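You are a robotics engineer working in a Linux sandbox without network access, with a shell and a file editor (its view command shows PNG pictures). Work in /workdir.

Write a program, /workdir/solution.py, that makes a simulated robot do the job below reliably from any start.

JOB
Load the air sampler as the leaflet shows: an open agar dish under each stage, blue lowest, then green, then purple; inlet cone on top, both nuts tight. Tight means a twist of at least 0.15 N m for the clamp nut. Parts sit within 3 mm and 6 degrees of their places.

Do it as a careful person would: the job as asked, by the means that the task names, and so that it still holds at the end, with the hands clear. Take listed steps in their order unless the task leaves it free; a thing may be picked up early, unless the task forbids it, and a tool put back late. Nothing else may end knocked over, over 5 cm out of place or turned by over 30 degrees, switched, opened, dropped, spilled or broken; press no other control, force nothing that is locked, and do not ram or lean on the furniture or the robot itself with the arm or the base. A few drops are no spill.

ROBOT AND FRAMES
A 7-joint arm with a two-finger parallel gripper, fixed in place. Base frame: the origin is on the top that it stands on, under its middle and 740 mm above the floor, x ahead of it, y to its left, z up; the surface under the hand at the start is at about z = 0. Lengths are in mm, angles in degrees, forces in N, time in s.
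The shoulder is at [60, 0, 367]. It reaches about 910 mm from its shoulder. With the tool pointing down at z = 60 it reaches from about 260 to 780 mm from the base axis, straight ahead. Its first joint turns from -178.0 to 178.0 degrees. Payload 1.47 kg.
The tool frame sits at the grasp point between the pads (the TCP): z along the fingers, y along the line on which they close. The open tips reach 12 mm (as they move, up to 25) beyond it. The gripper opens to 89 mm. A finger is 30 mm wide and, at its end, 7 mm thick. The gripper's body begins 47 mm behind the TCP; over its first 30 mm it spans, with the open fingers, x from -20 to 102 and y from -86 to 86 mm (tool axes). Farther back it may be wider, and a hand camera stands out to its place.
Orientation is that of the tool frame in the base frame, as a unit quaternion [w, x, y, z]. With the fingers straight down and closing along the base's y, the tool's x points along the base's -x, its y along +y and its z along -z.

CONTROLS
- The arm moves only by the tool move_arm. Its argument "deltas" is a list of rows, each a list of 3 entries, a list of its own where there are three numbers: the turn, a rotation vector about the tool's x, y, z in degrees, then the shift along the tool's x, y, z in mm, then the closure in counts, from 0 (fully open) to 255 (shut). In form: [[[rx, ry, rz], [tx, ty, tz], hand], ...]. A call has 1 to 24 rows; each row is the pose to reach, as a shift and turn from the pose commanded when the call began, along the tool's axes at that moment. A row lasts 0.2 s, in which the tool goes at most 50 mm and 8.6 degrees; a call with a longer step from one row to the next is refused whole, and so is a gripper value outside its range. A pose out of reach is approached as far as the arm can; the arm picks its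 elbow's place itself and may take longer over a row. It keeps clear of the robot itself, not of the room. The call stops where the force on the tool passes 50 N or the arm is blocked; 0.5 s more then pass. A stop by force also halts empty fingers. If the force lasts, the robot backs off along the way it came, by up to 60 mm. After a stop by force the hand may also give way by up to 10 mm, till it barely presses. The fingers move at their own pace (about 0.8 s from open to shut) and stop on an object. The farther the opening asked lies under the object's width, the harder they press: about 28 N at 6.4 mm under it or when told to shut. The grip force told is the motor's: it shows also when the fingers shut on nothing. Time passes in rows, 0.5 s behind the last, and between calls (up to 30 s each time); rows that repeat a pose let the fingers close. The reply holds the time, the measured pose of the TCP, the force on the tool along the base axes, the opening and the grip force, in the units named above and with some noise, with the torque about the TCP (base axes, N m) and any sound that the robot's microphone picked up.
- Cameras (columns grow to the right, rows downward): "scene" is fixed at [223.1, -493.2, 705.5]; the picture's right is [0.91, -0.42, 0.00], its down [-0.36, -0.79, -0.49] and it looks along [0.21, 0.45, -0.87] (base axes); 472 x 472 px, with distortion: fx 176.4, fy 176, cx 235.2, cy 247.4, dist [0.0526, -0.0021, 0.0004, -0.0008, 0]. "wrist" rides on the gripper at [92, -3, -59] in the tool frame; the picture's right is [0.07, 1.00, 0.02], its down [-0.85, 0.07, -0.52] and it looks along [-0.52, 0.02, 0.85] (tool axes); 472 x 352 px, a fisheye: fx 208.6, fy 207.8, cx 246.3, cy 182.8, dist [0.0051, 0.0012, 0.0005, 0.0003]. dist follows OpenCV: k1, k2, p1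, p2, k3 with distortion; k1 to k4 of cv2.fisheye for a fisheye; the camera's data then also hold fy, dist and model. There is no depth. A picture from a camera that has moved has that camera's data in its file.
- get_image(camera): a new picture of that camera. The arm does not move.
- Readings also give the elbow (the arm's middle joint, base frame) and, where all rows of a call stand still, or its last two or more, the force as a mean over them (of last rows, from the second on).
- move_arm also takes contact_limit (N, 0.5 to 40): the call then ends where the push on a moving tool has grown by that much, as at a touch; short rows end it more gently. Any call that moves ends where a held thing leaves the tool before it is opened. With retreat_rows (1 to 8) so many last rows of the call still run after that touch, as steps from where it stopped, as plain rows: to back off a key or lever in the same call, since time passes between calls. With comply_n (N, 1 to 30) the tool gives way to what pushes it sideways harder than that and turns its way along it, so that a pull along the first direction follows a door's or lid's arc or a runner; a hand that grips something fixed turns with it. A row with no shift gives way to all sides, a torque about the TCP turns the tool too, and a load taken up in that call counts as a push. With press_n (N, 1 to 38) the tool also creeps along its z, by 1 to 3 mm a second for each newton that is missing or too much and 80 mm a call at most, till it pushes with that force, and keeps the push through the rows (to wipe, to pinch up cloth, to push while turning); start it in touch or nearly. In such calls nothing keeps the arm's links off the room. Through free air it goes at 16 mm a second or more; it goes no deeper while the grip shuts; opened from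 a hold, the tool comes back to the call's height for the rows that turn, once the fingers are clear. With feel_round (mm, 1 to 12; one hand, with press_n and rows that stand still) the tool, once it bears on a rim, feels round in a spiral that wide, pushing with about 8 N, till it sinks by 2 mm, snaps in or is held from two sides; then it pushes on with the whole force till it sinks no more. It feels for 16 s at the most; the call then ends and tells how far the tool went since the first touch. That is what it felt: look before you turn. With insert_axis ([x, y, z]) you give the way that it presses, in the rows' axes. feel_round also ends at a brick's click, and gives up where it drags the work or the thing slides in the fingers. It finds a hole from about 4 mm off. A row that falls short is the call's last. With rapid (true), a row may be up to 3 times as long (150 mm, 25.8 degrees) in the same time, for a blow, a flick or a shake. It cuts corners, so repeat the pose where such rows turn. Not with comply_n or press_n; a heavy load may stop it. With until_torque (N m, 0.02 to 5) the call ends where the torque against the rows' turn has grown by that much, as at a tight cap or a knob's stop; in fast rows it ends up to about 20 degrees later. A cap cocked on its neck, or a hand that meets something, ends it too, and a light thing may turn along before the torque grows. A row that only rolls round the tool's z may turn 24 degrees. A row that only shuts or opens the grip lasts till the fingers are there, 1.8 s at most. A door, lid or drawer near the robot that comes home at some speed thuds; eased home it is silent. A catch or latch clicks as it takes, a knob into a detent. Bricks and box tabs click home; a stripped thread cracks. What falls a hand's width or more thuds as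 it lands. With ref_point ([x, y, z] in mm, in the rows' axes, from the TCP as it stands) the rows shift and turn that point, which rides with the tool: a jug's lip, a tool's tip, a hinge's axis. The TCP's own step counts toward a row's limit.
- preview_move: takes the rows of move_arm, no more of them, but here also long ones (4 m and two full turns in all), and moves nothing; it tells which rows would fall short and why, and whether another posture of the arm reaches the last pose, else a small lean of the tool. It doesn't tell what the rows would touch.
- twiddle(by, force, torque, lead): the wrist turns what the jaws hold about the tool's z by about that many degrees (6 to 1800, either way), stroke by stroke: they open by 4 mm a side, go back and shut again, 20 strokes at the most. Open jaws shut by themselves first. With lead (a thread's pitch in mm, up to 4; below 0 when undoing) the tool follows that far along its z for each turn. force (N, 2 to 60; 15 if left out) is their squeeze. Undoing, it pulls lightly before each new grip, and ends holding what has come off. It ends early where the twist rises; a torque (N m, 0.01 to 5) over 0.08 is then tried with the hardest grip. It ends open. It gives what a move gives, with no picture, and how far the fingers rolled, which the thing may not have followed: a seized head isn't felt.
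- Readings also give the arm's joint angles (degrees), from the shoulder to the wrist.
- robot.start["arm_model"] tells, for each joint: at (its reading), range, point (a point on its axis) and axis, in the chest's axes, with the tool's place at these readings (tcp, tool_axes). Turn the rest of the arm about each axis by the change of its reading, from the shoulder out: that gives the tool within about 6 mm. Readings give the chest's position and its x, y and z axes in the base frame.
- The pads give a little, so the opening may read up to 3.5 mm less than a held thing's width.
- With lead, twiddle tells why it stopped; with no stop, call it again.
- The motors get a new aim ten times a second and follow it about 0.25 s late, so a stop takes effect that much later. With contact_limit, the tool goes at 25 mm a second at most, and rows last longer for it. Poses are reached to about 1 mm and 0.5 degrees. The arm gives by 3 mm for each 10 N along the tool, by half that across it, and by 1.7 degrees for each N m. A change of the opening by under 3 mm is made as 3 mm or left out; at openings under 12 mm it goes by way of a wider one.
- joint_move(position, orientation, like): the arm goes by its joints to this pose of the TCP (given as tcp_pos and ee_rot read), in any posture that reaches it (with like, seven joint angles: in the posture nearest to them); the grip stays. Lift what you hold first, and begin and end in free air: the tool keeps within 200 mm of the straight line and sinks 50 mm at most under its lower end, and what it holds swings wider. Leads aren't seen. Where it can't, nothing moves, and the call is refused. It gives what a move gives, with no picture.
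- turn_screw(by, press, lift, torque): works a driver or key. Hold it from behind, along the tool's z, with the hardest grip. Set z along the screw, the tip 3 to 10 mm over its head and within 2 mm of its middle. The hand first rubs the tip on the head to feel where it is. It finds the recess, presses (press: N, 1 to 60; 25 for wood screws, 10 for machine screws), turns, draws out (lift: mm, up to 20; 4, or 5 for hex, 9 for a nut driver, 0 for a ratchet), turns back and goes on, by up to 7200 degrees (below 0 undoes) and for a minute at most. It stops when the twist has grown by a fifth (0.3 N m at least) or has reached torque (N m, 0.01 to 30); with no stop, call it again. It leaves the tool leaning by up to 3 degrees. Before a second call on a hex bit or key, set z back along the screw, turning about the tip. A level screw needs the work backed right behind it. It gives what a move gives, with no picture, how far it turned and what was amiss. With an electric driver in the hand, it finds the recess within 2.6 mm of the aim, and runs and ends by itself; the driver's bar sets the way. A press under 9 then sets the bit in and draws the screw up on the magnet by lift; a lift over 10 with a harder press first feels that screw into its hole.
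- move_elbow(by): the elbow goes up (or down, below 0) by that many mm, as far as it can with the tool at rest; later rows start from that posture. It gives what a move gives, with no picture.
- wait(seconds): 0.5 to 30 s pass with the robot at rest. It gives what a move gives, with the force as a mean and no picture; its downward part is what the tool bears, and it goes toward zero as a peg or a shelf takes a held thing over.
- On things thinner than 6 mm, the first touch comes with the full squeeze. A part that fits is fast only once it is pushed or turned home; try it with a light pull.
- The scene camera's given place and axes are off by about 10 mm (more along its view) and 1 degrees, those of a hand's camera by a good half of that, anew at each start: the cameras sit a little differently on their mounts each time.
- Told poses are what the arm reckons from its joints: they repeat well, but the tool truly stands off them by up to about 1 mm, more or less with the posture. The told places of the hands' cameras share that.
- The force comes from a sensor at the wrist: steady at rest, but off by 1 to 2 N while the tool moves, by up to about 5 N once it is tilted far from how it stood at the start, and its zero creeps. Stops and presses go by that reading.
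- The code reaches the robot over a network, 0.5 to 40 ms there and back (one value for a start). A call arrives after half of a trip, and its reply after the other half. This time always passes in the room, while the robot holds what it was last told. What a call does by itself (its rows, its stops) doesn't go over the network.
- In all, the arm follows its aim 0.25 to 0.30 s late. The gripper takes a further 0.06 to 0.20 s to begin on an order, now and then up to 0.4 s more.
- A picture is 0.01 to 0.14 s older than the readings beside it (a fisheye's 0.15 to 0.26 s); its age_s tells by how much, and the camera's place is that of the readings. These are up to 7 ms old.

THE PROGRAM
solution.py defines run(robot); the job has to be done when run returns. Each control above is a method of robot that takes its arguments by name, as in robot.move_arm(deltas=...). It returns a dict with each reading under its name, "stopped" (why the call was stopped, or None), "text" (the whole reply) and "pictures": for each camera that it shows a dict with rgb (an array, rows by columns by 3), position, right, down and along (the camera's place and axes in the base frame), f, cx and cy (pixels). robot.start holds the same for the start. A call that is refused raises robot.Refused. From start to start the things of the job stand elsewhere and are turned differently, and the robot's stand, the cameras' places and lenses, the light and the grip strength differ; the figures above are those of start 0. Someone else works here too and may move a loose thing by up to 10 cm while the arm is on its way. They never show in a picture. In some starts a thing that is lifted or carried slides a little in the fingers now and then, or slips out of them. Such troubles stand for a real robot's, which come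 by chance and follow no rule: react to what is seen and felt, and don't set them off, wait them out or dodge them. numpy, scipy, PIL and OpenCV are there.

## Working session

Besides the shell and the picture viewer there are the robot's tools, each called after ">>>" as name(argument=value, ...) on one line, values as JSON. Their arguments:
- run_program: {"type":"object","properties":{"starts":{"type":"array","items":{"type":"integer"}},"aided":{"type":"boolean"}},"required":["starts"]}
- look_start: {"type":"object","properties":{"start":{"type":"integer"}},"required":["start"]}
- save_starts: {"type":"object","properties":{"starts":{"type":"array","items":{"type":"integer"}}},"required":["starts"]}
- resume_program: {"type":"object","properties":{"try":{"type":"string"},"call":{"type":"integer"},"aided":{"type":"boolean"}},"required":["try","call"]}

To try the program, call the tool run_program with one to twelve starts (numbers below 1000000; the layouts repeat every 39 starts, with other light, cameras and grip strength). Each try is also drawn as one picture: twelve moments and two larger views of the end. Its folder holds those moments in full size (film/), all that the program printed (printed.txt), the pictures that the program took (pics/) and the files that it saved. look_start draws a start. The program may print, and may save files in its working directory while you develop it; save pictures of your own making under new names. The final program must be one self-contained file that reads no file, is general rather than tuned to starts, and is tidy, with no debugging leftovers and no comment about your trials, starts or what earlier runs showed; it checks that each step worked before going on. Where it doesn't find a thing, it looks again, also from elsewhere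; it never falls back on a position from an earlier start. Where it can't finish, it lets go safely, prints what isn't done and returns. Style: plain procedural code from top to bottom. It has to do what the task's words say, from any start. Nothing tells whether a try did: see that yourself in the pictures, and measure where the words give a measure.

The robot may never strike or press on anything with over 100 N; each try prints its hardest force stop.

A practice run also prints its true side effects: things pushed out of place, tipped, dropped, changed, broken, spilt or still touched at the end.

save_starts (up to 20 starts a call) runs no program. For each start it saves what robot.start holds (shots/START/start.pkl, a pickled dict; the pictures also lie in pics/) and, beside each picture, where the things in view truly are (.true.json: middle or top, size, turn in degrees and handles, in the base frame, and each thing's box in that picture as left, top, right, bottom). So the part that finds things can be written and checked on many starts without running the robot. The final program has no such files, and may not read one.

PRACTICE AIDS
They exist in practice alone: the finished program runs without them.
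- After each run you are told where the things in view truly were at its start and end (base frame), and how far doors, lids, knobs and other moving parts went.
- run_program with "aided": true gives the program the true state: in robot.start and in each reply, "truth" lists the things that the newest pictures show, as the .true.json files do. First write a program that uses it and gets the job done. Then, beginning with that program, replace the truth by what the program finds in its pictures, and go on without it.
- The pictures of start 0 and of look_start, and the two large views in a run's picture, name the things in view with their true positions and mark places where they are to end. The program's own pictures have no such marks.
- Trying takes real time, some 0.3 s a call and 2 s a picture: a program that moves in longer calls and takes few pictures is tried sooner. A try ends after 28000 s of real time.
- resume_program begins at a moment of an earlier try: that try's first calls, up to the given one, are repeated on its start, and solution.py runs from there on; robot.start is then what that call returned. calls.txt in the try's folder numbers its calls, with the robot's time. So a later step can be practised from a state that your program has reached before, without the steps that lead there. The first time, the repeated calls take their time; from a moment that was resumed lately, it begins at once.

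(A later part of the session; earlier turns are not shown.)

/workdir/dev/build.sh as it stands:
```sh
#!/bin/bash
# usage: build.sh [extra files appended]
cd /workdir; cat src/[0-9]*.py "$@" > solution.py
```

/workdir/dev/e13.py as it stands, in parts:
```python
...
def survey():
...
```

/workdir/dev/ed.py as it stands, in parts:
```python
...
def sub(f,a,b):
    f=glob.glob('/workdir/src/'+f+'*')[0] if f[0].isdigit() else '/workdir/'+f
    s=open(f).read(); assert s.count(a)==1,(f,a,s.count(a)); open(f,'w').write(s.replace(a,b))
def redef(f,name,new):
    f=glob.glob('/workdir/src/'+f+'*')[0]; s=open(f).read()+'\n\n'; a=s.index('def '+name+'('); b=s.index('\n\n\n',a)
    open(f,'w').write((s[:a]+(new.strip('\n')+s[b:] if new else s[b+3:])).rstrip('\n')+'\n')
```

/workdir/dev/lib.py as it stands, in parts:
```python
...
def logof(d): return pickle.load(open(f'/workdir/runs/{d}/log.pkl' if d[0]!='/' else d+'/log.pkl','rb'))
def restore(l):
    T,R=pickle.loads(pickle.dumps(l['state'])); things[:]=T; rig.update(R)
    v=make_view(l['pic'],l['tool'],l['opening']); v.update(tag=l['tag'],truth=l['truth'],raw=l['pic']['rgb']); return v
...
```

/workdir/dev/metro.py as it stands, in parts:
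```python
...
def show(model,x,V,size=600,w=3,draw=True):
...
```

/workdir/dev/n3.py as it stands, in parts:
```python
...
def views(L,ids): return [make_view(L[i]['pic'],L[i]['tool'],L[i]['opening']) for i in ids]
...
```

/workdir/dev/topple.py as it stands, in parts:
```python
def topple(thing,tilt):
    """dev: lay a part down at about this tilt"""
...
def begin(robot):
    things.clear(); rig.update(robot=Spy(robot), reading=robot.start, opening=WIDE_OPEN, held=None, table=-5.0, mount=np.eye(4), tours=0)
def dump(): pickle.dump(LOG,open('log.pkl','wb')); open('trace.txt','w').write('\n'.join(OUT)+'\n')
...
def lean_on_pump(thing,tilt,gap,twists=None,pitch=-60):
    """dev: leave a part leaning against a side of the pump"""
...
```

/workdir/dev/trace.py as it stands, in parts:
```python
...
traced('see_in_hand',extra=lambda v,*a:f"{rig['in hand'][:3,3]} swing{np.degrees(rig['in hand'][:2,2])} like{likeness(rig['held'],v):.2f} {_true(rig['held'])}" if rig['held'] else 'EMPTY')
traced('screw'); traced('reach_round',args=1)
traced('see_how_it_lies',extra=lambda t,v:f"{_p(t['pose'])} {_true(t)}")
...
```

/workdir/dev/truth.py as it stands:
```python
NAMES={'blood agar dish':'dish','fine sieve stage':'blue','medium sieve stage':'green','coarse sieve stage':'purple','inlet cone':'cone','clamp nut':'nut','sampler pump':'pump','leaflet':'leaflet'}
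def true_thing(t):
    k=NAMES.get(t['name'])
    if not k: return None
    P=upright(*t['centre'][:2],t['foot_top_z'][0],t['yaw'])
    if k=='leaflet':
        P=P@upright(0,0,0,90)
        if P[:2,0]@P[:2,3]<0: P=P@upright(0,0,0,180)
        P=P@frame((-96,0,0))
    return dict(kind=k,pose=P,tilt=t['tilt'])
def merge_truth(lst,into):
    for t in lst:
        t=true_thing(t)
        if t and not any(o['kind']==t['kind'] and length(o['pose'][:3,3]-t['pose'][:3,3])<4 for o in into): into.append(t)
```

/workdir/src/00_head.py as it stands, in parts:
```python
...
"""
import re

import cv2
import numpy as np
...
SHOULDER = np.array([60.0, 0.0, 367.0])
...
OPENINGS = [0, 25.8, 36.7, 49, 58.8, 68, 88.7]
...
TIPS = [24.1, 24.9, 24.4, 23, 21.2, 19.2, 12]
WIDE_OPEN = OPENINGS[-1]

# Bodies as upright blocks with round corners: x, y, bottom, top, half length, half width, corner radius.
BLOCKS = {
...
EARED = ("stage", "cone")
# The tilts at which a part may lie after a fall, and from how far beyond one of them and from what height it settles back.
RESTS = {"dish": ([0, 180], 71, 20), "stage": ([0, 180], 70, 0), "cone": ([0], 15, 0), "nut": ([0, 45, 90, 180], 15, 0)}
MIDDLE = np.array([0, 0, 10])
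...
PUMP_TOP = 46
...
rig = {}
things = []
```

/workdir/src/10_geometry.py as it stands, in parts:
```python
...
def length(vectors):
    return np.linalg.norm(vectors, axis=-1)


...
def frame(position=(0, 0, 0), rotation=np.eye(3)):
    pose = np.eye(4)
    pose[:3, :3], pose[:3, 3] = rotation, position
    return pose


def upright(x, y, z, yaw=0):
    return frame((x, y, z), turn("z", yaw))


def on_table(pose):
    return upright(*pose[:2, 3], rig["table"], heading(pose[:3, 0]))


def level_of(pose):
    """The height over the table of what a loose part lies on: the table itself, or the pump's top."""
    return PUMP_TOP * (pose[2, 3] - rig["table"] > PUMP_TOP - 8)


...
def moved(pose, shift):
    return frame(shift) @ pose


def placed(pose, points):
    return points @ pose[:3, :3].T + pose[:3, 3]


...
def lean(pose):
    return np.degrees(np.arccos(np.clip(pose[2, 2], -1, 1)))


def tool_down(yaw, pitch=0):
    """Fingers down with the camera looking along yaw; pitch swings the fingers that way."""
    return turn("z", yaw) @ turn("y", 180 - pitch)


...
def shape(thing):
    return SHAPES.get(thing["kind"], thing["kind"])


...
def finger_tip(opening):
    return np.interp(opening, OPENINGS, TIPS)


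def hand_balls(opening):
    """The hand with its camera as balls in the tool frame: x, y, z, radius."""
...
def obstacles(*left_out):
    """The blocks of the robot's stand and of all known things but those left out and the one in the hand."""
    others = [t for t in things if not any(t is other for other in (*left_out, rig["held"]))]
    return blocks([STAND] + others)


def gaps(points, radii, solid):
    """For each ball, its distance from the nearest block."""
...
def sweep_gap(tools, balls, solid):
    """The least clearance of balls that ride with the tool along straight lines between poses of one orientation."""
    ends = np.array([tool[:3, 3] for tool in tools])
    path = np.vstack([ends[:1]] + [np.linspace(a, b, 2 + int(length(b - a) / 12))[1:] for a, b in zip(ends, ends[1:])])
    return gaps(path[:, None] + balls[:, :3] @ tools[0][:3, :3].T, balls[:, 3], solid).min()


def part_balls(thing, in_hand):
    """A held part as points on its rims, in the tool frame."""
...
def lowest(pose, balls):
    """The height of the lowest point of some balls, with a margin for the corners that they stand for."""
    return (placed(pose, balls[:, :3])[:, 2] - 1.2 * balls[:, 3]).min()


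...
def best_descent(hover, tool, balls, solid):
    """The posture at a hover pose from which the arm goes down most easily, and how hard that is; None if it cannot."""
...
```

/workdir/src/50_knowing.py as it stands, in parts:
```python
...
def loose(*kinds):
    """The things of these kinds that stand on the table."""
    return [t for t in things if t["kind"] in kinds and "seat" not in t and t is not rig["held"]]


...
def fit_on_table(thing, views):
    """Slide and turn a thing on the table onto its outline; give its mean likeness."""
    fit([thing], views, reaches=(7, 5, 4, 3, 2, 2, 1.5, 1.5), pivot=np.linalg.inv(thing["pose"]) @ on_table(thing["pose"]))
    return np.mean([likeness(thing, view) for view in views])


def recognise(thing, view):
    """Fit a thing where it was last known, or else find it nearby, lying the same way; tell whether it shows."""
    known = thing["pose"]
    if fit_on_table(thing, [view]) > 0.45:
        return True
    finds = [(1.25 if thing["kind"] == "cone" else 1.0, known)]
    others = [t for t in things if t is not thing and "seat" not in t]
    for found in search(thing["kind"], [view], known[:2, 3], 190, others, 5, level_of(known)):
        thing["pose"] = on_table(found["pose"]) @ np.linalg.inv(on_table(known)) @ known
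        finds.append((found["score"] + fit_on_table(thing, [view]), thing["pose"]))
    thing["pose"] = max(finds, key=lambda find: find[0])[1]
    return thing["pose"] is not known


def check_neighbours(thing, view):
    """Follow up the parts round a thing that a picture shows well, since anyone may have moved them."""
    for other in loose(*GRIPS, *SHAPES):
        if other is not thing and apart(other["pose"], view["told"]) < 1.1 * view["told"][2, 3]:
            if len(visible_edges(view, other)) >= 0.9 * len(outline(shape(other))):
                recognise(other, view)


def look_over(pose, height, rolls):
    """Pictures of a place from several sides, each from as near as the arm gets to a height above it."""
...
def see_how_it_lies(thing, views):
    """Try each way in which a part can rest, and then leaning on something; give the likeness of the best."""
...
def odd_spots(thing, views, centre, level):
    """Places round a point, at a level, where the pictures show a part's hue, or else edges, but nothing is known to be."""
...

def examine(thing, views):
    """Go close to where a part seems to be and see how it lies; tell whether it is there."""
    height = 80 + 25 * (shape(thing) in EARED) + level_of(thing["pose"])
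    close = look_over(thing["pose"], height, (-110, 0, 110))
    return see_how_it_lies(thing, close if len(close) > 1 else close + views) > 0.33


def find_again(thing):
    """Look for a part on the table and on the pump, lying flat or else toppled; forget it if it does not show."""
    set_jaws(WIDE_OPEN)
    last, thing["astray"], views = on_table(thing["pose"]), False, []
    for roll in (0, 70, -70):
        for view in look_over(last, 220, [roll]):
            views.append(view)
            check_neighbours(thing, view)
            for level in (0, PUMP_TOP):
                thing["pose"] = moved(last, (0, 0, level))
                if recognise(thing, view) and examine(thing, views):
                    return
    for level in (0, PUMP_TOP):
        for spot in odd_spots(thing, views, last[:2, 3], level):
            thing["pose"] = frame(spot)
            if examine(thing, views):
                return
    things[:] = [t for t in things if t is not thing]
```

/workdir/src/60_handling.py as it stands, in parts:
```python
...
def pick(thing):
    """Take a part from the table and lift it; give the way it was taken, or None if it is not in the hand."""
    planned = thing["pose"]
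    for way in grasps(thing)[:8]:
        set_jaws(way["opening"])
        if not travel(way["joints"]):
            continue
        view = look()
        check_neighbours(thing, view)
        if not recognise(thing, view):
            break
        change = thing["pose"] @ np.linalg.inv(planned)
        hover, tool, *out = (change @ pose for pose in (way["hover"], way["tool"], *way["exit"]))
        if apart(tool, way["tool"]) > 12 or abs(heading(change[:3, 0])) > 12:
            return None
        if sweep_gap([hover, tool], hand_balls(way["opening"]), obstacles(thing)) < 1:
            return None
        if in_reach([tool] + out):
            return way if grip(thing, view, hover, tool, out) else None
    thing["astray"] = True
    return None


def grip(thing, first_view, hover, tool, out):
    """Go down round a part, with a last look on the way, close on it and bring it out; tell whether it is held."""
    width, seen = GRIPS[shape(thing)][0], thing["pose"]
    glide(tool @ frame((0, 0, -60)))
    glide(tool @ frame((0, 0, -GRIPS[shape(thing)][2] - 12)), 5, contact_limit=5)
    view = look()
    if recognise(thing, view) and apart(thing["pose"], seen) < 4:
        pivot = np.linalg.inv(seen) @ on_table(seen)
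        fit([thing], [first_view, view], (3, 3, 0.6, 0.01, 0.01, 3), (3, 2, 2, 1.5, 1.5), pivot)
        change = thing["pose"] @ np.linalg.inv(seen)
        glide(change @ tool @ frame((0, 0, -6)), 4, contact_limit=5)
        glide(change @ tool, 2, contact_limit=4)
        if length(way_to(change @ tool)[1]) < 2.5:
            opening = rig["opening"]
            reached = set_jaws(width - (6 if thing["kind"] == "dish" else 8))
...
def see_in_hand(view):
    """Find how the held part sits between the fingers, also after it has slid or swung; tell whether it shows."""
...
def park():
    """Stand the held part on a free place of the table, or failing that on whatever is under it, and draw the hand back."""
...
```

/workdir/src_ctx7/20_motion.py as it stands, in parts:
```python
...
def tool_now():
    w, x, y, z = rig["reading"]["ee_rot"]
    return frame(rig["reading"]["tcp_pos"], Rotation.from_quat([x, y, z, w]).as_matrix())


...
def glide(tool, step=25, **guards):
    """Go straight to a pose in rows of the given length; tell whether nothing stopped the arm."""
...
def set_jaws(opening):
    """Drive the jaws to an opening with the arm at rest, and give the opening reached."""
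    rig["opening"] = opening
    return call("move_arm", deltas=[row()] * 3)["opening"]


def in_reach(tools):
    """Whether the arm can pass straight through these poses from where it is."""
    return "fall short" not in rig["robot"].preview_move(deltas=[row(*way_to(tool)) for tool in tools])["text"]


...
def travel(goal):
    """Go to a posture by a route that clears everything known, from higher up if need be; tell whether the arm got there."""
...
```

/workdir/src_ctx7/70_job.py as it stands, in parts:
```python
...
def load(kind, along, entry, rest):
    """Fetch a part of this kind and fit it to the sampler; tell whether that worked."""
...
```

```bash
cd /workdir/dev && python3 summ.py 047 0; for s in 150 147 41; do echo == $s; grep -n -E "INJECT|load\(|find_again|see_how|grasps|pick ->|take_stock|park" ../runs/047_start$s/trace.txt | awk '/INJECT . (cone|blue)/{f=1} f' | cut -c1-210 | grep -A22 -E "load\((cone|blue)" | tail -n +1 | (if [ $s = 150 ]; then grep -A22 "load(cone"; else cat; fi) | head -24; done
```

```text
047_start41 TP di:F2, bl:Fr!r!r!r!r!r!r!p!Fr!r!r!r!r!r!p!Fr!r!r!r!r!r!r!p!Fr!r!r!r!r!r!p!Fr!r!r!r!r!r!p!Fr!r!r!r!r!r!p!Fr!r!r!r!r!r!r!p!Fr!r!r!r!r!r!p!Fr!r!r!r!r!r!p!Fr!r!r!r!r!r!r!p!Fr!r!r!r!r!r!p!Fr!r!r!r!r!r!p!Fr!r!r!r!r!r!r!p!Fr!r!r!r!r!r!p!Fr!r!r!r!r!r!p! t1110.2
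047_start125 TP di:F2, bl:FP0,1, di:1, gr:1,1, di:PF1, pu:0,1, co:1, nu:1, nu:5X,8X,12, .68/.22+.01/.30 .26/.22+.10/.30 .00/.22+.00/.30 .12/.22+.00/.30 t1325.4
047_start126 TP di:F1, bl:FP0,1, di:PFPFPFPF1, gr:0,1, di:1, pu:0,1, co:1, nu:1, nu:1, .71/.22+.00/.30 .51/.22+.00/.30 .03/.22+.00/.30 .05/.22+.00/.30s! t1397.2
047_start127 TP di:FP1, bl:0,1, di:1, gr:g!p!P0,1, di:1, pu:0,1, co:Fr!r!r!r!r!r!PF1, nu:1, nu:1, .69/.22+.03/.30 .46/.22+.00/.30 .03/.22+.00/.30 .03/.22+.00/.30s! t1269.1
047_start147 TP di:F2, bl:Fp!Fp!Fp!Fp!Fp!Fp!Fp!Fp!Fp!Fp!Fp!Fp!Fp!Fp!Fp! t974.1
047_start150 TP di:Fp!1, bl:0,2, di:1, gr:0,1, di:P1, pu:0,1, co:Fr!r!r!r!r!r!r!p!Fr!r!r!r!r!r!TTTTTTTTTTTTTFr!r!r!r!r!r! t1223.7
== 150
242: 368  544.7 load(cone, 0, 156, 134)
243: 368  544.7   find_again(cone@[  74.8 -429.2   -8.1] y3.7 l0.0)
256: 387  570.8     see_how_it_lies(cone@[  56.8 -450.2   -8.1] y0.0 l0.0, [3]) -> 0.33 [  45.5 -423.4   24.4] y-114.5 l113.8 ERR[-18.5  11.6  68.4] yaw18.5 tilt114
257: 387  570.8   find_again -> None 
259: 387  570.8     grasps(cone@[  45.5 -423.4   24.4] y-114.5 l113.8) -> [4] 
262: 392  603.9   pick -> None 
263: 392  603.9   find_again(cone@[  45.5 -423.4   24.4] y-114.5 l113.8)
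276: 412  632.8     see_how_it_lies(cone@[  57.5 -450.4   -8.1] y0.0 l0.0, [3]) -> 0.33 [  45.5 -423.4   24.2] y-114.8 l113.7 ERR[-18.5  11.6  68.2] yaw18.2 tilt114
280: 421  672.6     see_how_it_lies(cone@[  93.5 -378.4   -8.1] y0.0 l0.0, [3]) -> 0.10 [  70.6 -397.3   19.5] y53.8 l116.3 ERR[ 6.6 37.7 63.5] yaw6.8 tilt114
281: 421  672.6   find_again -> None 
293: 455  732.6   take_stock([11]) -> None pump[ 327 -149]0.69 leaflet[ 448 -306]0.73 blue[ 327 -149]1.05 green[ 327 -149]0.99 purple[ 327 -149]1.00 dish[ 327 -149]1.38 dish[ 327 -149]1.37 dish[ 327 -149]1.25 n
305: 483  761.4   take_stock([9]) -> None pump[ 327 -149]0.69 leaflet[ 448 -306]0.73 blue[ 327 -149]1.05 green[ 327 -149]0.99 purple[ 327 -149]1.00 dish[ 327 -149]1.38 dish[ 327 -149]1.37 dish[ 327 -149]1.25 nu
317: 511  791.7   take_stock([9]) -> None pump[ 327 -149]0.69 leaflet[ 448 -306]0.73 blue[ 327 -149]1.05 green[ 327 -149]0.99 purple[ 327 -149]1.00 dish[ 327 -149]1.38 dish[ 327 -149]1.37 dish[ 327 -149]1.25 nu
329: 546  828.2   take_stock([11]) -> None pump[ 327 -149]0.69 leaflet[ 448 -306]0.73 blue[ 327 -149]1.05 green[ 327 -149]0.99 purple[ 327 -149]1.00 dish[ 327 -149]1.38 dish[ 327 -149]1.37 dish[ 327 -149]1.25 n
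341: 574  859.5   take_stock([9]) -> None pump[ 327 -149]0.69 leaflet[ 448 -306]0.73 blue[ 327 -149]1.05 green[ 327 -149]0.99 purple[ 327 -149]1.00 dish[ 327 -149]1.38 dish[ 327 -149]1.37 dish[ 327 -149]1.25 nu
353: 602  889.0   take_stock([9]) -> None pump[ 327 -149]0.69 leaflet[ 448 -306]0.73 blue[ 327 -149]1.05 green[ 327 -149]0.99 purple[ 327 -149]1.00 dish[ 327 -149]1.38 dish[ 327 -149]1.37 dish[ 327 -149]1.25 nu
365: 637  927.7   take_stock([11]) -> None pump[ 327 -149]0.69 leaflet[ 448 -306]0.73 blue[ 327 -149]1.05 green[ 327 -149]0.99 purple[ 327 -149]1.00 dish[ 327 -149]1.38 dish[ 327 -149]1.37 dish[ 327 -149]1.25 n
377: 665  957.5   take_stock([9]) -> None pump[ 327 -149]0.69 leaflet[ 448 -306]0.73 blue[ 327 -149]1.05 green[ 327 -149]0.99 purple[ 327 -149]1.00 dish[ 327 -149]1.38 dish[ 327 -149]1.37 dish[ 327 -149]1.25 nu
389: 693  987.3   take_stock([9]) -> None pump[ 327 -149]0.69 leaflet[ 448 -306]0.73 blue[ 327 -149]1.05 green[ 327 -149]0.99 purple[ 327 -149]1.00 dish[ 327 -149]1.38 dish[ 327 -149]1.37 dish[ 327 -149]1.25 nu
401: 728 1025.0   take_stock([11]) -> None pump[ 327 -149]0.69 leaflet[ 448 -306]0.73 blue[ 327 -149]1.05 green[ 327 -149]0.99 purple[ 327 -149]1.00 dish[ 327 -149]1.38 dish[ 327 -149]1.37 dish[ 327 -149]1.25 n
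413: 756 1056.2   take_stock([9]) -> None pump[ 327 -149]0.69 leaflet[ 448 -306]0.73 blue[ 327 -149]1.05 green[ 327 -149]0.99 purple[ 327 -149]1.00 dish[ 327 -149]1.38 dish[ 327 -149]1.37 dish[ 327 -149]1.25 nu
425: 784 1086.8   take_stock([9]) -> None pump[ 327 -149]0.69 leaflet[ 448 -306]0.73 blue[ 327 -149]1.05 green[ 327 -149]0.99 purple[ 327 -149]1.00 dish[ 327 -149]1.38 dish[ 327 -149]1.37 dish[ 327 -149]1.25 nu
437: 819 1126.0   take_stock([11]) -> None pump[ 327 -149]0.69 leaflet[ 448 -306]0.73 blue[ 327 -149]1.05 green[ 327 -149]0.99 purple[ 327 -149]1.00 dish[ 327 -149]1.38 dish[ 327 -149]1.37 dish[ 327 -149]1.25 n
== 147
68: 153  225.8 load(blue, 0, 149, 62)
69: 153  225.8   find_again(blue@[417.8 292.3  -7. ] y-64.2 l0.0)
78: 169  246.3     see_how_it_lies(blue@[428.  288.1  -7. ] y133.0 l0.0, [3]) -> 0.55 [421.6 288.   21.4] y122.7 l56.6 ERR[-9.4 -2.  49.4] yaw-0.3 tilt56
79: 169  246.3   find_again -> None 
81: 169  246.3     grasps(blue@[421.6 288.   21.4] y122.7 l56.6) -> [0] 
82: 169  246.3   pick -> None 
83: 169  246.3   find_again(blue@[421.6 288.   21.4] y122.7 l56.6)
92: 184  296.0     see_how_it_lies(blue@[429.2 286.5  -7. ] y127.5 l0.0, [3]) -> 0.55 [421.4 288.   21.3] y122.7 l56.6 ERR[-9.6 -2.  49.3] yaw-0.3 tilt56
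93: 184  296.0   find_again -> None 
95: 184  296.0     grasps(blue@[421.4 288.   21.3] y122.7 l56.6) -> [0] 
96: 184  296.0   pick -> None 
97: 184  296.0   find_again(blue@[421.4 288.   21.3] y122.7 l56.6)
106: 199  345.9     see_how_it_lies(blue@[429.3 285.9  -7. ] y126.7 l0.0, [3]) -> 0.56 [421.5 288.1  21.5] y122.7 l56.5 ERR[-9.5 -1.9 49.5] yaw-0.3 tilt56
107: 199  345.9   find_again -> None 
109: 199  345.9     grasps(blue@[421.5 288.1  21.5] y122.7 l56.5) -> [0] 
110: 199  345.9   pick -> None 
111: 199  345.9   find_again(blue@[421.5 288.1  21.5] y122.7 l56.5)
120: 214  395.7     see_how_it_lies(blue@[429.1 286.1  -7. ] y127.6 l0.0, [3]) -> 0.56 [421.5 288.   21.4] y122.7 l56.6 ERR[-9.5 -2.  49.4] yaw-0.3 tilt56
121: 214  395.7   find_again -> None 
123: 214  395.7     grasps(blue@[421.5 288.   21.4] y122.7 l56.6) -> [0] 
124: 214  395.7   pick -> None 
125: 214  395.7   find_again(blue@[421.5 288.   21.4] y122.7 l56.6)
134: 229  445.6     see_how_it_lies(blue@[429.4 286.2  -7. ] y127.2 l0.0, [3]) -> 0.56 [421.5 288.   21.4] y122.7 l56.6 ERR[-9.5 -2.  49.4] yaw-0.3 tilt56
== 41
63: 147  223.4 load(blue, 0, 149, 62)
64: 147  223.4   find_again(blue@[ 379.3 -345.6   -2. ] y-93.9 l0.0)
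82: 167  251.8     see_how_it_lies(blue@[ 403.3 -336.6   -2. ] y0.0 l0.0, [3]) -> 0.54 [ 394.5 -332.9   26.8] y78.6 l90.0 ERR[-11.5   2.1  39.8] yaw-0.4 tilt90
83: 167  251.8   find_again -> None 
85: 167  251.8     grasps(blue@[ 394.5 -332.9   26.8] y78.6 l90.0) -> [0] 
86: 167  251.8   pick -> None 
87: 167  251.8   find_again(blue@[ 394.5 -332.9   26.8] y78.6 l90.0)
106: 187  311.1     see_how_it_lies(blue@[ 400.5 -338.9   -2. ] y0.0 l0.0, [3]) -> 0.53 [ 394.4 -332.9   26.9] y-101.3 l90.0 ERR[-11.6   2.1  39.9] yaw-0.3 tilt90
107: 187  311.1   find_again -> None 
109: 187  311.1     grasps(blue@[ 394.4 -332.9   26.9] y-101.3 l90.0) -> [0] 
110: 187  311.1   pick -> None 
111: 187  311.1   find_again(blue@[ 394.4 -332.9   26.9] y-101.3 l90.0)
129: 207  370.5     see_how_it_lies(blue@[ 403.4 -335.9   -2. ] y0.0 l0.0, [3]) -> 0.54 [ 394.5 -333.    27. ] y78.7 l90.0 ERR[-11.5   2.   40. ] yaw-0.3 tilt90
130: 207  370.5   find_again -> None 
132: 207  370.5     grasps(blue@[ 394.5 -333.    27. ] y78.7 l90.0) -> [0] 
133: 207  370.5   pick -> None 
134: 207  370.5   find_again(blue@[ 394.5 -333.    27. ] y78.7 l90.0)
152: 227  430.2     see_how_it_lies(blue@[ 400.5 -336.    -2. ] y0.0 l0.0, [3]) -> 0.54 [ 394.5 -332.9   26.8] y78.7 l90.0 ERR[-11.5   2.1  39.8] yaw-0.3 tilt90
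153: 227  430.2   find_again -> None 
155: 227  430.2     grasps(blue@[ 394.5 -332.9   26.8] y78.7 l90.0) -> [0] 
156: 227  430.2   pick -> None 
157: 227  430.2   find_again(blue@[ 394.5 -332.9   26.8] y78.7 l90.0)
175: 247  489.2     see_how_it_lies(blue@[ 400.5 -335.9   -2. ] y0.0 l0.0, [3]) -> 0.53 [ 394.5 -333.    26.9] y78.6 l89.9 ERR[-11.5   2.   39.9] yaw-0.4 tilt90
```

```bash
cd /workdir/dev && grep -E "see_how|pick ->|carry|see_in_hand|lower\(\).*of -5|park" ../runs/047_start126/trace.txt | awk '$1>215 && $1<420' | cut -c1-200 | head -40; sed -n 256,262p ../runs/047_start150/trace.txt | cut -c1-200; cat pics.py | head -30; cat t8.py t9.py cases.py
```

```text
 217  340.8     see_in_hand(view42) -> True [-0.2  0.4 26.4] swing[-0.2 -0.1] like0.73 ERR[-0.  -0.6  0.2] yaw0.3 tilt0
 248  401.7   pick -> way cost1118 lean120 direct=False 
 250  402.7   see_in_hand(view47) -> True [-7.4  0.1 15.2] swing[-48.4  -0.3] like0.79 ERR[-0.5  1.4 13.3] yaw-0.0 tilt179
 250  402.7   park()
 263  420.4     carry() -> [413.8 108.2   5.5] y-100.1 l177.4 
 265  421.4     see_in_hand(view48) -> True [-7.6  0.1 15.1] swing[-47.2  -0.3] like0.72 ERR[ 0.   0.5 16.6] yaw-0.0 tilt175
 267  427.2     lower() -> -0.95 of -5 miss[ 0.5 -0.3] F[-0.2, -0.9, 0.7] M[0.05, -0.05, -0.1] g16.5 STOP
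 270  431.0   park -> None 
 284  450.3     see_how_it_lies(dish@[411.  107.   -8.6] y-100.0 l0.0, [3]) -> 0.82 [413.5 108.3   4.4] y-100.0 l180.0 
 298  480.1   pick -> way cost1120 lean120 direct=False 
 300  481.1   see_in_hand(view55) -> True [-7.6  0.1 15.5] swing[-48.4   0.2] like0.77 ERR[ 0.   1.  12.9] yaw-0.0 tilt179
 300  481.1   park()
 302  484.8     carry() -> [413.8 108.2   5.5] y-90.2 l177.4 
 304  485.8     see_in_hand(view56) -> True [-7.7  0.1 15. ] swing[-47.5   0.2] like0.74 ERR[-0.4  0.9 15.7] yaw-0.0 tilt175
 306  491.8     lower() -> -1.37 of -5 miss[0.4 0. ] F[-0.2, -0.6, 1.0] M[0.04, -0.01, -0.05] g16.0 STOP
 309  495.6   park -> None 
 323  514.9     see_how_it_lies(dish@[411.3 107.4  -8.6] y-90.2 l0.0, [3]) -> 0.82 [413.9 108.3   4.4] y-90.2 l180.0 ERR[-0.1  1.3 13.4] yaw-0.0 tilt180
 337  542.6   pick -> way cost1120 lean120 direct=False 
 339  543.7   see_in_hand(view63) -> True [-7.5  0.  15.5] swing[-48.8   0.2] like0.74 ERR[ 0.7  0.8 13.4] yaw-0.0 tilt180
 339  543.7   park()
 341  546.9     carry() -> [413.8 108.2   5.5] y-80.0 l177.4 
 343  547.9     see_in_hand(view64) -> True [-7.7  0.1 15. ] swing[-47.    0.2] like0.75 ERR[ 1.2  0.2 13.9] yaw-0.0 tilt179
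 345  553.7     lower() -> -0.89 of -5 miss[ 0.2 -0. ] F[-0.7, -1.0, 0.8] M[0.07, -0.04, -0.14] g16.6 STOP
 348  557.3   park -> None 
 362  576.5     see_how_it_lies(dish@[411.1 107.4  -8.6] y-80.0 l0.0, [3]) -> 0.83 [413.7 108.4   4.4] y-80.0 l180.0 
 376  605.5   pick -> way cost1120 lean120 direct=False 
 378  606.5   see_in_hand(view71) -> True [-7.7 -0.  14.5] swing[-49.3  -0.2] like0.77 ERR[ 0.4  0.4 13.2] yaw-0.0 tilt180
 378  606.5   park()
 389  618.2     carry() -> [413.8 108.2  38.3] y94.4 l70.7 
 391  619.2     see_in_hand(view72) -> True [-9.4  0.  15.7] swing[-48.9  -0.2] like0.72 ERR[ 3.9  2.3 31.7] yaw0.0 tilt70
 393  625.0     lower() -> -4.57 of -5 miss[-0.2  0.1] F[-0.4, -0.7, -0.5] M[0.07, -0.02, -0.08] g16.3
 396  629.2   park -> None 
 410  647.0     see_how_it_lies(dish@[440.  115.   -8.6] y-0.0 l0.0, [3]) -> 0.79 [439.4 114.9  -8.6] y0.0 l0.0 ERR[0.4 0.9 0.4] yaw0.0 tilt0
 387  570.8     see_how_it_lies(cone@[  56.8 -450.2   -8.1] y0.0 l0.0, [3]) -> 0.33 [  45.5 -423.4   24.4] y-114.5 l113.8 ERR[-18.5  11.6  68.4] yaw18.5 tilt114
 387  570.8   find_again -> None 
 387  570.8   pick(cone@[  45.5 -423.4   24.4] y-114.5 l113.8)
 387  570.8     grasps(cone@[  45.5 -423.4   24.4] y-114.5 l113.8) -> [4] 
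 392  603.9     !TRUE TILT inlet cone [64.0, -435.0, 13.0] 114
 392  603.9     recognise(cone@[  45.5 -423.4   24.4] y-114.5 l113.8, view72) -> False [  45.5 -423.4   24.4] y-114.5 l113.8 like0.40 ERR[-18.5  11.6  68.4] yaw18.5 tilt114
 392  603.9   pick -> None 
from lib import *
# pics.py run n1 n2 ... : whole pictures; nH = crop of held with outline, nP = pump outline, nS = last seated
L=logof(sys.argv[1]); ims=[]
for a in sys.argv[2:]:
    v=restore(L[int(a.rstrip('HPSh'))])
    if a[-1] in 'PS' or a[-1] in 'Hh' and rig['held']:
        t=rig['held'] if a[-1] in 'Hh' else loose('pump')[0] if a[-1]=='P' else max((t for t in things if 'seat' in t),key=lambda t:t['seat'][2,3])
        ims.append(crop(v,placed(t['pose'],visible_edges(v,t)[:,:3]),420,label=a+' '+v['tag'],draw=a[-1]!='h'))
    else:
        im=np.ascontiguousarray(v['raw'][...,::-1]); cv2.putText(im,a+' '+v['tag'],(3,14),0,.5,(0,255,255)); ims.append(im)
mont(ims,min(4,len(ims)))
from lib import *
from cases import CASES
for k,(d,kind,a,c,tilt) in enumerate(CASES):
    if len(sys.argv)>1 and str(k) not in sys.argv[1:]: continue
    L=logof(d); V=[restore(L[n]) for n in range(a,a+6)]; restore(L[a])
    t=min(loose(kind),key=lambda t:length(t['pose'][:2,3]-c[:2])); last=t['pose']; t0=time.time()
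    things[:]=[x for x in things if x is t or not x['astray']]
    flat=[]
    for v in V[:3]: t['pose']=last; flat.append(round(length(t['pose'][:2,3]-c[:2])) if recognise(t,v) else None)
    S=odd_spots(t,V[:3],last[:2,3]); s=min(S,key=lambda s:length(s-c[:2])); t['pose']=upright(*s,rig['table']); t1=time.time()
    b=see_how_it_lies(t,V[3:]); m=placed(t['pose'],np.array([0,0,dict(dish=6.5,cone=25).get(kind,12)]))
    print(k,kind,tilt,'flat',flat,'spots',[round(length(s-c[:2])) for s in S],f'best {b:.2f} lean {lean(t["pose"]):.0f} err',(m-c).round(),f'{time.time()-t1:.0f}s',flush=True)
    pickle.dump(t['pose'],open(f'/tmp/case{k}.pkl','wb'))
from lib import *
from cases import CASES
for k,(d,kind,a,c,tilt) in enumerate(CASES):
    if str(k) not in sys.argv[2:]: continue
    L=logof(d); V=[restore(L[n]) for n in range(a,a+6)]; restore(L[a])
    t=min(loose(kind),key=lambda t:length(t['pose'][:2,3]-c[:2])); last=t['pose']
    things[:]=[x for x in things if x is t or not x['astray']]
    S=odd_spots(t,V[:3],last[:2,3],0)+odd_spots(t,V[:3],last[:2,3],46); false=[]
    if sys.argv[1]=='f':
        for s in S[1:]:
            if length(s[:2]-c[:2])<150: t['pose']=frame(s); false.append(round(float(see_how_it_lies(t,V[3:])),2))
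    t['pose']=pickle.load(open(f'/tmp/case{k}.pkl','rb')); t1=time.time(); W=grasps(t)
    print(k,kind,tilt,[(round(length(s[:2]-c[:2])),round(s[2])) for s in S],'false',false,'like',[round(likeness(t,v),2) for v in V],'ways',len(W),
      [(round(w['cost']),180-round(lean(w['tool'])),round(lean(stance(t,np.linalg.inv(w['tool'])@t['pose'])))) for w in W[:2]],f'{time.time()-t1:.0f}s',flush=True)
# toppled parts made in dev runs: run, kind, first high view, true middle, true tilt (3 high views then 3 close ones)
CASES=[('045_start120','dish',17,(478,110,24),70),('045_start121','dish',17,(416,92,19),68),('045_start105','dish',17,(360,343,22),67),('046_start118','dish',19,(137,372,1),180),
('045_start120','cone',40,(302,-357,20),113),('045_start121','cone',40,(467,-299,15),114),('045_start105','cone',40,(206,275,19),114),
('045_start120','green',48,(519,-41,29),90),('045_start105','green',48,(448,246,28),52),('046_start118','blue',27,(211,140,27),28),
('045_start120','dish',30,(581,83,5),0),('045_start105','dish',30,(324,-20,4),0),('045_start121','green',48,(401,-68,6),0)]
```

```bash
cd /workdir/dev && cat lib.py | head -50; cat > t10.py <<'EOF'
from lib import *
L=logof('047_start126'); v=restore(L[47]); see_in_hand(v); t=rig['held']; h=rig['in hand']
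hand,part=hand_balls(50),part_balls(t,h)
for pitch in range(54,72,2):
    T=frame(rotation=tool_down(0,pitch)); print(pitch,round(lean(T@h),1),round(lowest(T,part)-lowest(T,hand)-1,1))
EOF
python3 t10.py; python3 pics.py 047_start150 69 70 71 72
```

```text
from scipy.optimize import least_squares
import glob,json,time,pickle,sys,os
for f in sorted(glob.glob('/workdir/src/[0-9]*.py'))+['/workdir/dev/truth.py']: exec(compile(open(f).read(),f,'exec'))
np.set_printoptions(suppress=True,precision=2,linewidth=190)
cv2.setNumThreads(1)
def mont(ims,w,out='/workdir/dev/v.png'):
    h=max(i.shape[0] for i in ims); W=max(i.shape[1] for i in ims)
    ims=[cv2.copyMakeBorder(i,0,h-i.shape[0],0,W-i.shape[1],cv2.BORDER_CONSTANT) for i in ims]
    while len(ims)%w: ims.append(ims[0]*0)
    cv2.imwrite(out,np.vstack([np.hstack(ims[i:i+w]) for i in range(0,len(ims),w)]))
def runs(pat='0*'):
    return sorted([d for d in glob.glob(f'/workdir/runs/{pat}') if os.path.exists(d+'/log.pkl')],key=lambda d:int(d.split('start')[1]))
def load(d):
    rig.update(mount=frame(),table=-5,held=None); things.clear()
    L=pickle.load(open(d+'/log.pkl','rb')); T=[]; V=[]
    for l in L:
        if l['tag']=='survey' : merge_truth(l['truth'],T)
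        else: merge_truth([t for t in l['truth'] if t['name']=='leaflet'],T)
        v=make_view(l['pic'],l['tool'],l['opening']); v.update(tag=l['tag'],raw=l['pic']['rgb'],truth=l['truth'],log=l); V.append(v)
    return V,T
def bgr(v,g=1): return np.ascontiguousarray(np.clip(255*(v['rgb'][...,::-1]*.55)**g,0,255).astype(np.uint8))
def vec(T): return np.r_[T[:3,3],Rotation.from_matrix(T[:3,:3]).as_rotvec(degrees=True)]
def crop(v,P,size=360,pad=10,draw=True,label='',g=.8):
    u=pixels(v,P); c=(u.max(0)+u.min(0))/2; h=(u.max(0)-u.min(0)).max()/2+pad; s=size/2/h
    im=cv2.warpAffine(bgr(v,g),np.array([[s,0,size/2-s*c[0]],[0,s,size/2-s*c[1]]]),(size,size),flags=cv2.INTER_CUBIC)
    if draw:
        for p in u: cv2.circle(im,tuple(int(round(a)) for a in size/2+s*(p-c)),1,(0,255,255),-1)
    cv2.putText(im,label,(3,14),0,.45,(0,0,255)); return im
def err(t,T):
    c=[o for o in T if o['kind']==t['kind']]
    if not c: return np.zeros(3)*np.nan
    o=min(c,key=lambda o:length((o['pose']-t['pose'])[:2,3]))
    return np.r_[(t['pose']-o['pose'])[:2,3],0 if t['kind'] in('dish','nut') else wrap(2*(heading(t['pose'][:3,0])-heading(o['pose'][:3,0])))/2]
def refcal(d,V,dz=2.3):
    M,z=pickle.load(open(d+'/ref.pkl','rb')); v=V[0]
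    rig['mount']=np.linalg.inv(v['told'])@moved(v['told']@M,-v['tool'][:3,2]*dz); rig['table']=z+dz
def logof(d): return pickle.load(open(f'/workdir/runs/{d}/log.pkl' if d[0]!='/' else d+'/log.pkl','rb'))
def restore(l):
    T,R=pickle.loads(pickle.dumps(l['state'])); things[:]=T; rig.update(R)
    v=make_view(l['pic'],l['tool'],l['opening']); v.update(tag=l['tag'],truth=l['truth'],raw=l['pic']['rgb']); return v
def true_of(t,v):
    c=[x for x in map(true_thing,v['truth'] or []) if x and x['kind']==t['kind']]
    return min(c,key=lambda x:length((x['pose']-t['pose'])[:3,3])) if c else None
54 68.4 28.3
56 66.4 33.6
58 64.4 38.8
60 62.4 44.1
62 60.4 49.3
64 58.4 54.5
66 56.4 59.7
68 54.4 64.9
70 52.4 70.0
```

View /workdir/dev/v.png

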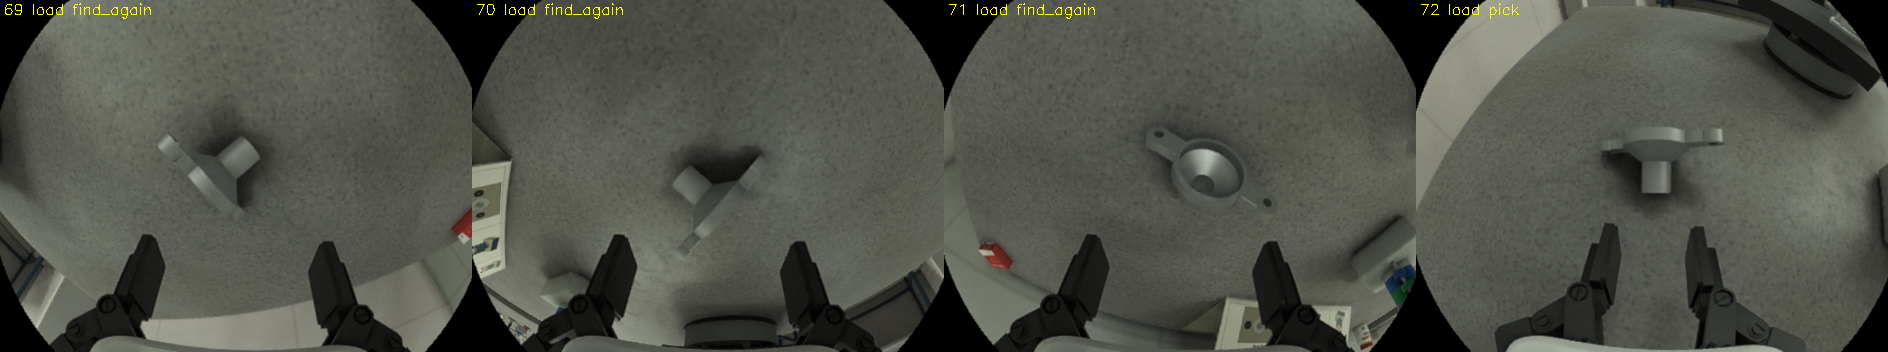

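```bash
cd /workdir/dev && cat ed.py && python3 - <<'EOF'
from ed import *
sub('00','"dish": ([0, 180], 71, 20), "stage": ([0, 180], 70, 0), "cone": ([0], 15, 0)','"dish": ([0, 180], 72, 28), "stage": ([0, 180], 70, 0), "cone": ([0], 15, 0)')
sub('50','if fit_on_table(thing, [view]) > 0.45:','if fit_on_table(thing, [view]) > (0.28 if 10 < lean(known) < 170 else 0.45):')
redef('50','examine','''def examine(thing, views):
    """Go close to where a part seems to be and see how it lies; give its likeness and its pose."""
    height = 80 + 25 * (shape(thing) in EARED) + level_of(thing["pose"])
    close = look_over(thing["pose"], height, (-110, 0, 110))
    return see_how_it_lies(thing, close if len(close) > 1 else close + views), thing["pose"]
''')
redef('50','find_again','''def find_again(thing):
    """Look for a part on the table and on the pump, lying flat or else toppled; forget it if it does not show."""
    set_jaws(WIDE_OPEN)
    last, thing["astray"], views = on_table(thing["pose"]), False, []
    finds = [(0.21, last)]
    for roll in (0, 70, -70):
        for view in look_over(last, 220, [roll]):
            views.append(view)
            check_neighbours(thing, view)
            for level in (0, PUMP_TOP):
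                thing["pose"] = moved(last, (0, 0, level))
                finds += [examine(thing, views)] if recognise(thing, view) else []
                if finds[-1][0] > 0.4:
                    return
    for level in (0, PUMP_TOP):
        for spot in odd_spots(thing, views, last[:2, 3], level):
            thing["pose"] = frame(spot)
            finds.append(examine(thing, views))
            if finds[-1][0] > 0.4:
                return
    thing["pose"] = max(finds, key=lambda find: find[0])[1]
    if thing["pose"] is last:
        things[:] = [t for t in things if t is not thing]
''')
sub('60','''            return way if grip(thing, view, hover, tool, out) else None
    thing["astray"] = True
    return None
''','''            return way if grip(thing, view, hover, tool, out) else None
    else:
        if thing["tries"]:
            shove(thing)
    thing["astray"] = True
    return None


def shove(thing):
    """Push a part that the fingers cannot get round gently out into the open."""
    set_jaws(PUSHING)
    for way in pushes(thing)[:5]:
        if travel(way["joints"]) and in_reach([way["tool"], moved(way["tool"], way["stroke"])]):
            if glide(way["tool"], 5, contact_limit=4) and glide(moved(way["tool"], way["stroke"]), 4, contact_limit=4):
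                thing["pose"] = moved(thing["pose"], 0.8 * way["stroke"])
            glide(moved(tool_now(), -0.06 * way["stroke"]))
            glide(tool_now() @ frame((0, 0, -75)))
            return
''')
open('../src/10_geometry.py','a').write('''

def pushes(thing):
    """The ways to push a part aside with the back of a finger, the best first: those that leave most room round it."""
    around, balls, found = obstacles(thing), hand_balls(PUSHING), []
    part, middle = part_balls(thing, thing["pose"])[:, :3], placed(thing["pose"], MIDDLE)
    for bearing in range(0, 360, 5):
        line = upright(*middle[:2], rig["table"] + level_of(thing["pose"]), bearing)
        stroke, behind = 130 * line[:3, 0], placed(np.linalg.inv(line), part)[:, 0].min() - 22
        room = gaps(part + np.linspace(0, 0.9, 9)[:, None, None] * stroke, 0, around).min(1)
        if room.min() < min(room[0], 5) - 3 or cv2.pointPolygonTest(rig["work area"], (middle + stroke)[:2], True) < -30:
            continue
        for yaw, pitch, aside in product((90, 270), (0, 20, -20), (0, 9, -9)):
            tool = line @ frame((behind, aside, 5 + abs(pitch) / 5), tool_down(yaw, pitch)) @ frame((0, 0, -finger_tip(PUSHING)))
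            hover = tool @ frame((0, 0, -75))
            gap = min(sweep_gap([hover, tool], balls, obstacles()), sweep_gap([tool, moved(tool, stroke)], balls, around))
            way = gap > 2 and best_descent(hover, tool, balls, around)
            if way:
                cost = way["cost"] / 5 + abs(length((middle + stroke - SHOULDER)[:2]) - 400) / 5 + abs(aside) + 30 / gap
                found.append({**way, "stroke": stroke, "cost": cost - min(room[-1], 50)})
    return sorted(found, key=lambda way: way["cost"])
''')
sub('00','import re\n','import re\nfrom itertools import product\n')
sub('00','WIDE_OPEN = OPENINGS[-1]\n','WIDE_OPEN = OPENINGS[-1]\nPUSHING = 0\n')
EOF
cat > t10.py <<'EOF'
from lib import *
for d in ('047_start147','047_start41'):
    L=logof(d); V=[restore(l) for l in L[-3:]]; t=loose('blue')[0]; print(see_how_it_lies(t,V),lean(t['pose'])); t0=time.time()
    W=pushes(t); P=loose('pump')[0]['pose']; print(len(W),time.time()-t0,placed(np.linalg.inv(P),placed(t['pose'],MIDDLE)))
    for w in W[:3]: print(round(w['cost']),placed(np.linalg.inv(P),w['tool'][:3,3]),w['stroke']@P[:3,:3],lean(w['tool']))
EOF
python3 t10.py
```

```text
import glob
def sub(f,a,b):
    f=glob.glob('/workdir/src/'+f+'*')[0] if f[0].isdigit() else '/workdir/'+f
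    s=open(f).read(); assert s.count(a)==1,(f,a,s.count(a)); open(f,'w').write(s.replace(a,b))
def redef(f,name,new):
    f=glob.glob('/workdir/src/'+f+'*')[0]; s=open(f).read()+'\n\n'; a=s.index('def '+name+'('); b=s.index('\n\n\n',a)
    open(f,'w').write((s[:a]+(new.strip('\n')+s[b:] if new else s[b+3:])).rstrip('\n')+'\n')
0.5550058023209634 56.66385471867077
20 3.0192227363586426 [ -0.75 -86.52  33.97]
2 [ 66.92 -84.19  29.1 ] [-129.92   -4.47    0.01] 180.0
3 [ 69.5 -87.   29.1] [-129.04  -15.78    0.01] 180.0
4 [ 72.55 -88.61  31.64] [-127.17  -26.97    0.01] 160.00000000000003
0.5350110536737339 90.0300608717632
8 3.4350316524505615 [ 22.93 -87.1   29.03]
-19 [-51.75 -81.76  29.09] [129.67  -9.27  -0.01] 180.0
-15 [-52.34 -89.98  31.64] [129.67  -9.27  -0.01] 160.00000000000003
-12 [-53.82 -96.57  31.64] [129.98   2.07  -0.01] 160.00000000000003
```

```bash
cd /workdir && cat > dev/e14.py <<'EOF'

def insert(*a):
    park(); return True
def run(robot):
    begin(robot)
    try:
        survey(); TW=(0,180,20,200,-20,160,45,225,-45,135)
        for k,f in (('blue',lambda t:lean_on_pump(t,50,14,TW)),('cone',lambda t:topple(t,115)),('green',lambda t:lean_on_pump(t,35,22,TW,-35))):
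            r=f(loose(k)[0]); a=NCALL[0]; print('INJECT',k,r,a,r and load(k,0,0,0),NCALL[0])
    finally: dump()
EOF
dev/build.sh dev/truth.py dev/trace.py dev/topple.py dev/e14.py && sed -i "s/^traced('screw')/traced('shove',True); traced('pushes'); traced('screw')/" dev/trace.py && dev/build.sh dev/truth.py dev/trace.py dev/topple.py dev/e14.py && python3 -c "import solution"
```

```text
(no output)
```

>>> run_program(starts=[147,150,41,120], aided=true)

```text
start 147: the program ran to its end; ended at 698 s after 386 calls; force stops 0; side effects: none; picture: runs/048_start147/film.png
truly, at the start (base frame, mm): blood agar dish middle [392.0, 460.0, 0.0], turned -150.0 degrees; fine sieve stage middle [185.0, -118.0, 5.0], turned -132.0 degrees; blood agar dish middle [395.0, 578.0, 0.0], turned -99.0 degrees; medium sieve stage middle [329.0, 25.0, 5.0], turned 70.0 degrees; blood agar dish middle [303.0, 488.0, 0.0], turned 82.0 degrees; coarse sieve stage middle [107.0, 207.0, 5.0], turned -139.0 degrees; inlet cone middle [339.0, -183.0, 18.0], turned -60.0 degrees; clamp nut middle [318.0, 583.0, 2.0], turned 103.0 degrees; clamp nut middle [216.0, 382.0, 2.0], turned 99.0 degrees; sampler pump middle [344.0, 301.0, 72.0], turned -97.0 degrees; leaflet middle [627.0, 251.0, 126.0], turned -90.0 degrees
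truly, at the end (base frame, mm): blood agar dish middle [392.0, 460.0, 0.0], turned -150.0 degrees; fine sieve stage middle [427.0, 134.0, 5.0], turned 20.0 degrees; blood agar dish middle [395.0, 578.0, 0.0], turned -99.0 degrees; medium sieve stage middle [351.0, 11.0, 5.0], turned 0.0 degrees; blood agar dish middle [303.0, 488.0, 0.0], turned 82.0 degrees; coarse sieve stage middle [107.0, 207.0, 5.0], turned -139.0 degrees; inlet cone middle [335.0, -146.0, 18.0], turned 51.0 degrees; clamp nut middle [318.0, 583.0, 2.0], turned 103.0 degrees; clamp nut middle [216.0, 382.0, 2.0], turned 99.0 degrees; sampler pump middle [344.0, 301.0, 72.0], turned -97.0 degrees; leaflet middle [627.0, 251.0, 126.0], turned -90.0 degrees; cover slip carton middle [563.0, -319.0, 4.0], turned -102.0 degrees
INJECT blue True 119 True 182
INJECT cone True 216 True 303
INJECT green True 324 True 386

start 150: the program ran to its end; ended at 736 s after 415 calls; force stops 0; side effects: none; picture: runs/048_start150/film.png
truly, at the start (base frame, mm): blood agar dish middle [308.0, 20.0, -2.0], turned -23.0 degrees; fine sieve stage middle [-123.0, -234.0, 4.0], turned 94.0 degrees; blood agar dish middle [394.0, -245.0, -2.0], turned -140.0 degrees; medium sieve stage middle [218.0, -362.0, 4.0], turned 163.0 degrees; blood agar dish middle [486.0, -22.0, -2.0], turned 42.0 degrees; coarse sieve stage middle [166.0, -226.0, 4.0], turned -157.0 degrees; inlet cone middle [82.0, -502.0, 17.0], turned 78.0 degrees; clamp nut middle [425.0, 11.0, 0.0], turned -103.0 degrees; clamp nut middle [601.0, 211.0, 0.0], turned 99.0 degrees; sampler pump middle [327.0, -150.0, 70.0], turned -148.0 degrees; leaflet middle [522.0, -369.0, 124.0], turned -132.0 degrees
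truly, at the end (base frame, mm): fine sieve stage middle [492.0, 130.0, 4.0], turned -160.0 degrees; blood agar dish middle [394.0, -245.0, -2.0], turned -140.0 degrees; medium sieve stage middle [238.0, -369.0, 4.0], turned -60.0 degrees; blood agar dish middle [486.0, -22.0, -2.0], turned 42.0 degrees; coarse sieve stage middle [166.0, -226.0, 4.0], turned -157.0 degrees; inlet cone middle [74.0, -430.0, 17.0], turned 179.0 degrees; clamp nut middle [425.0, 11.0, 0.0], turned -103.0 degrees; clamp nut middle [601.0, 211.0, 0.0], turned 99.0 degrees; sampler pump middle [327.0, -150.0, 70.0], turned -148.0 degrees; leaflet middle [522.0, -369.0, 124.0], turned -132.0 degrees
INJECT blue True 86 True 158
INJECT cone True 192 True 280
INJECT green True 309 True 415

start 41: the program ran to its end; ended at 1344 s after 539 calls; force stops 0; side effects: none; picture: runs/048_start41/film.png
truly, at the start (base frame, mm): blood agar dish middle [485.0, -288.0, 5.0], turned -7.0 degrees; fine sieve stage middle [170.0, -218.0, 10.0], turned -159.0 degrees; blood agar dish middle [620.0, -189.0, 5.0], turned -151.0 degrees; medium sieve stage middle [-99.0, -200.0, 10.0], turned 165.0 degrees; blood agar dish middle [708.0, -223.0, 5.0], turned 172.0 degrees; coarse sieve stage middle [185.0, -400.0, 10.0], turned -30.0 degrees; inlet cone middle [-7.0, -334.0, 23.0], turned 169.0 degrees; clamp nut middle [594.0, -239.0, 7.0], turned -149.0 degrees; clamp nut middle [451.0, 3.0, 7.0], turned -78.0 degrees
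truly, at the end (base frame, mm): blood agar dish middle [485.0, -288.0, 5.0], turned -7.0 degrees; fine sieve stage middle [407.0, -341.0, 10.0], turned 51.0 degrees; blood agar dish middle [620.0, -189.0, 5.0], turned -151.0 degrees; medium sieve stage middle [340.0, -80.0, 10.0], turned -20.0 degrees; blood agar dish middle [708.0, -223.0, 5.0], turned 172.0 degrees; coarse sieve stage middle [177.0, -430.0, 10.0], turned -20.0 degrees; inlet cone middle [38.0, -309.0, 23.0], turned -180.0 degrees; clamp nut middle [594.0, -239.0, 7.0], turned -149.0 degrees; clamp nut middle [451.0, 3.0, 7.0], turned -78.0 degrees; sampler pump middle [320.0, -302.0, 76.0], turned -126.0 degrees; leaflet middle [405.0, -527.0, 131.0], turned -167.0 degrees
INJECT blue True 74 False 313
INJECT cone True 347 True 439
INJECT green True 461 True 539

start 120: the program ran to its end; ended at 623 s after 302 calls; force stops 0; side effects: none; picture: runs/048_start120/film.png
truly, at the start (base frame, mm): blood agar dish middle [663.0, 96.0, 5.0], turned 17.0 degrees; fine sieve stage middle [367.0, -227.0, 11.0], turned -12.0 degrees; blood agar dish middle [422.0, 263.0, 5.0], turned 171.0 degrees; medium sieve stage middle [303.0, -110.0, 11.0], turned -163.0 degrees; blood agar dish middle [707.0, 309.0, 5.0], turned 61.0 degrees; coarse sieve stage middle [480.0, -126.0, 11.0], turned 73.0 degrees; inlet cone middle [292.0, -352.0, 24.0], turned 126.0 degrees; clamp nut middle [634.0, 269.0, 7.0], turned -80.0 degrees; clamp nut middle [369.0, 147.0, 7.0], turned -163.0 degrees; sampler pump middle [432.0, 29.0, 77.0], turned -136.0 degrees; leaflet middle [656.0, -188.0, 131.0], turned -129.0 degrees
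truly, at the end (base frame, mm): blood agar dish middle [663.0, 96.0, 5.0], turned 17.0 degrees; fine sieve stage middle [367.0, -227.0, 11.0], turned -12.0 degrees; blood agar dish middle [422.0, 263.0, 5.0], turned 171.0 degrees; medium sieve stage middle [329.0, -108.0, 11.0], turned 160.0 degrees; coarse sieve stage middle [480.0, -126.0, 11.0], turned 74.0 degrees; clamp nut middle [369.0, 147.0, 7.0], turned -163.0 degrees; sampler pump middle [432.0, 29.0, 77.0], turned -136.0 degrees; leaflet middle [656.0, -188.0, 131.0], turned -129.0 degrees
INJECT blue False 59 False 59
INJECT cone True 87 True 216
INJECT green True 240 True 302
```

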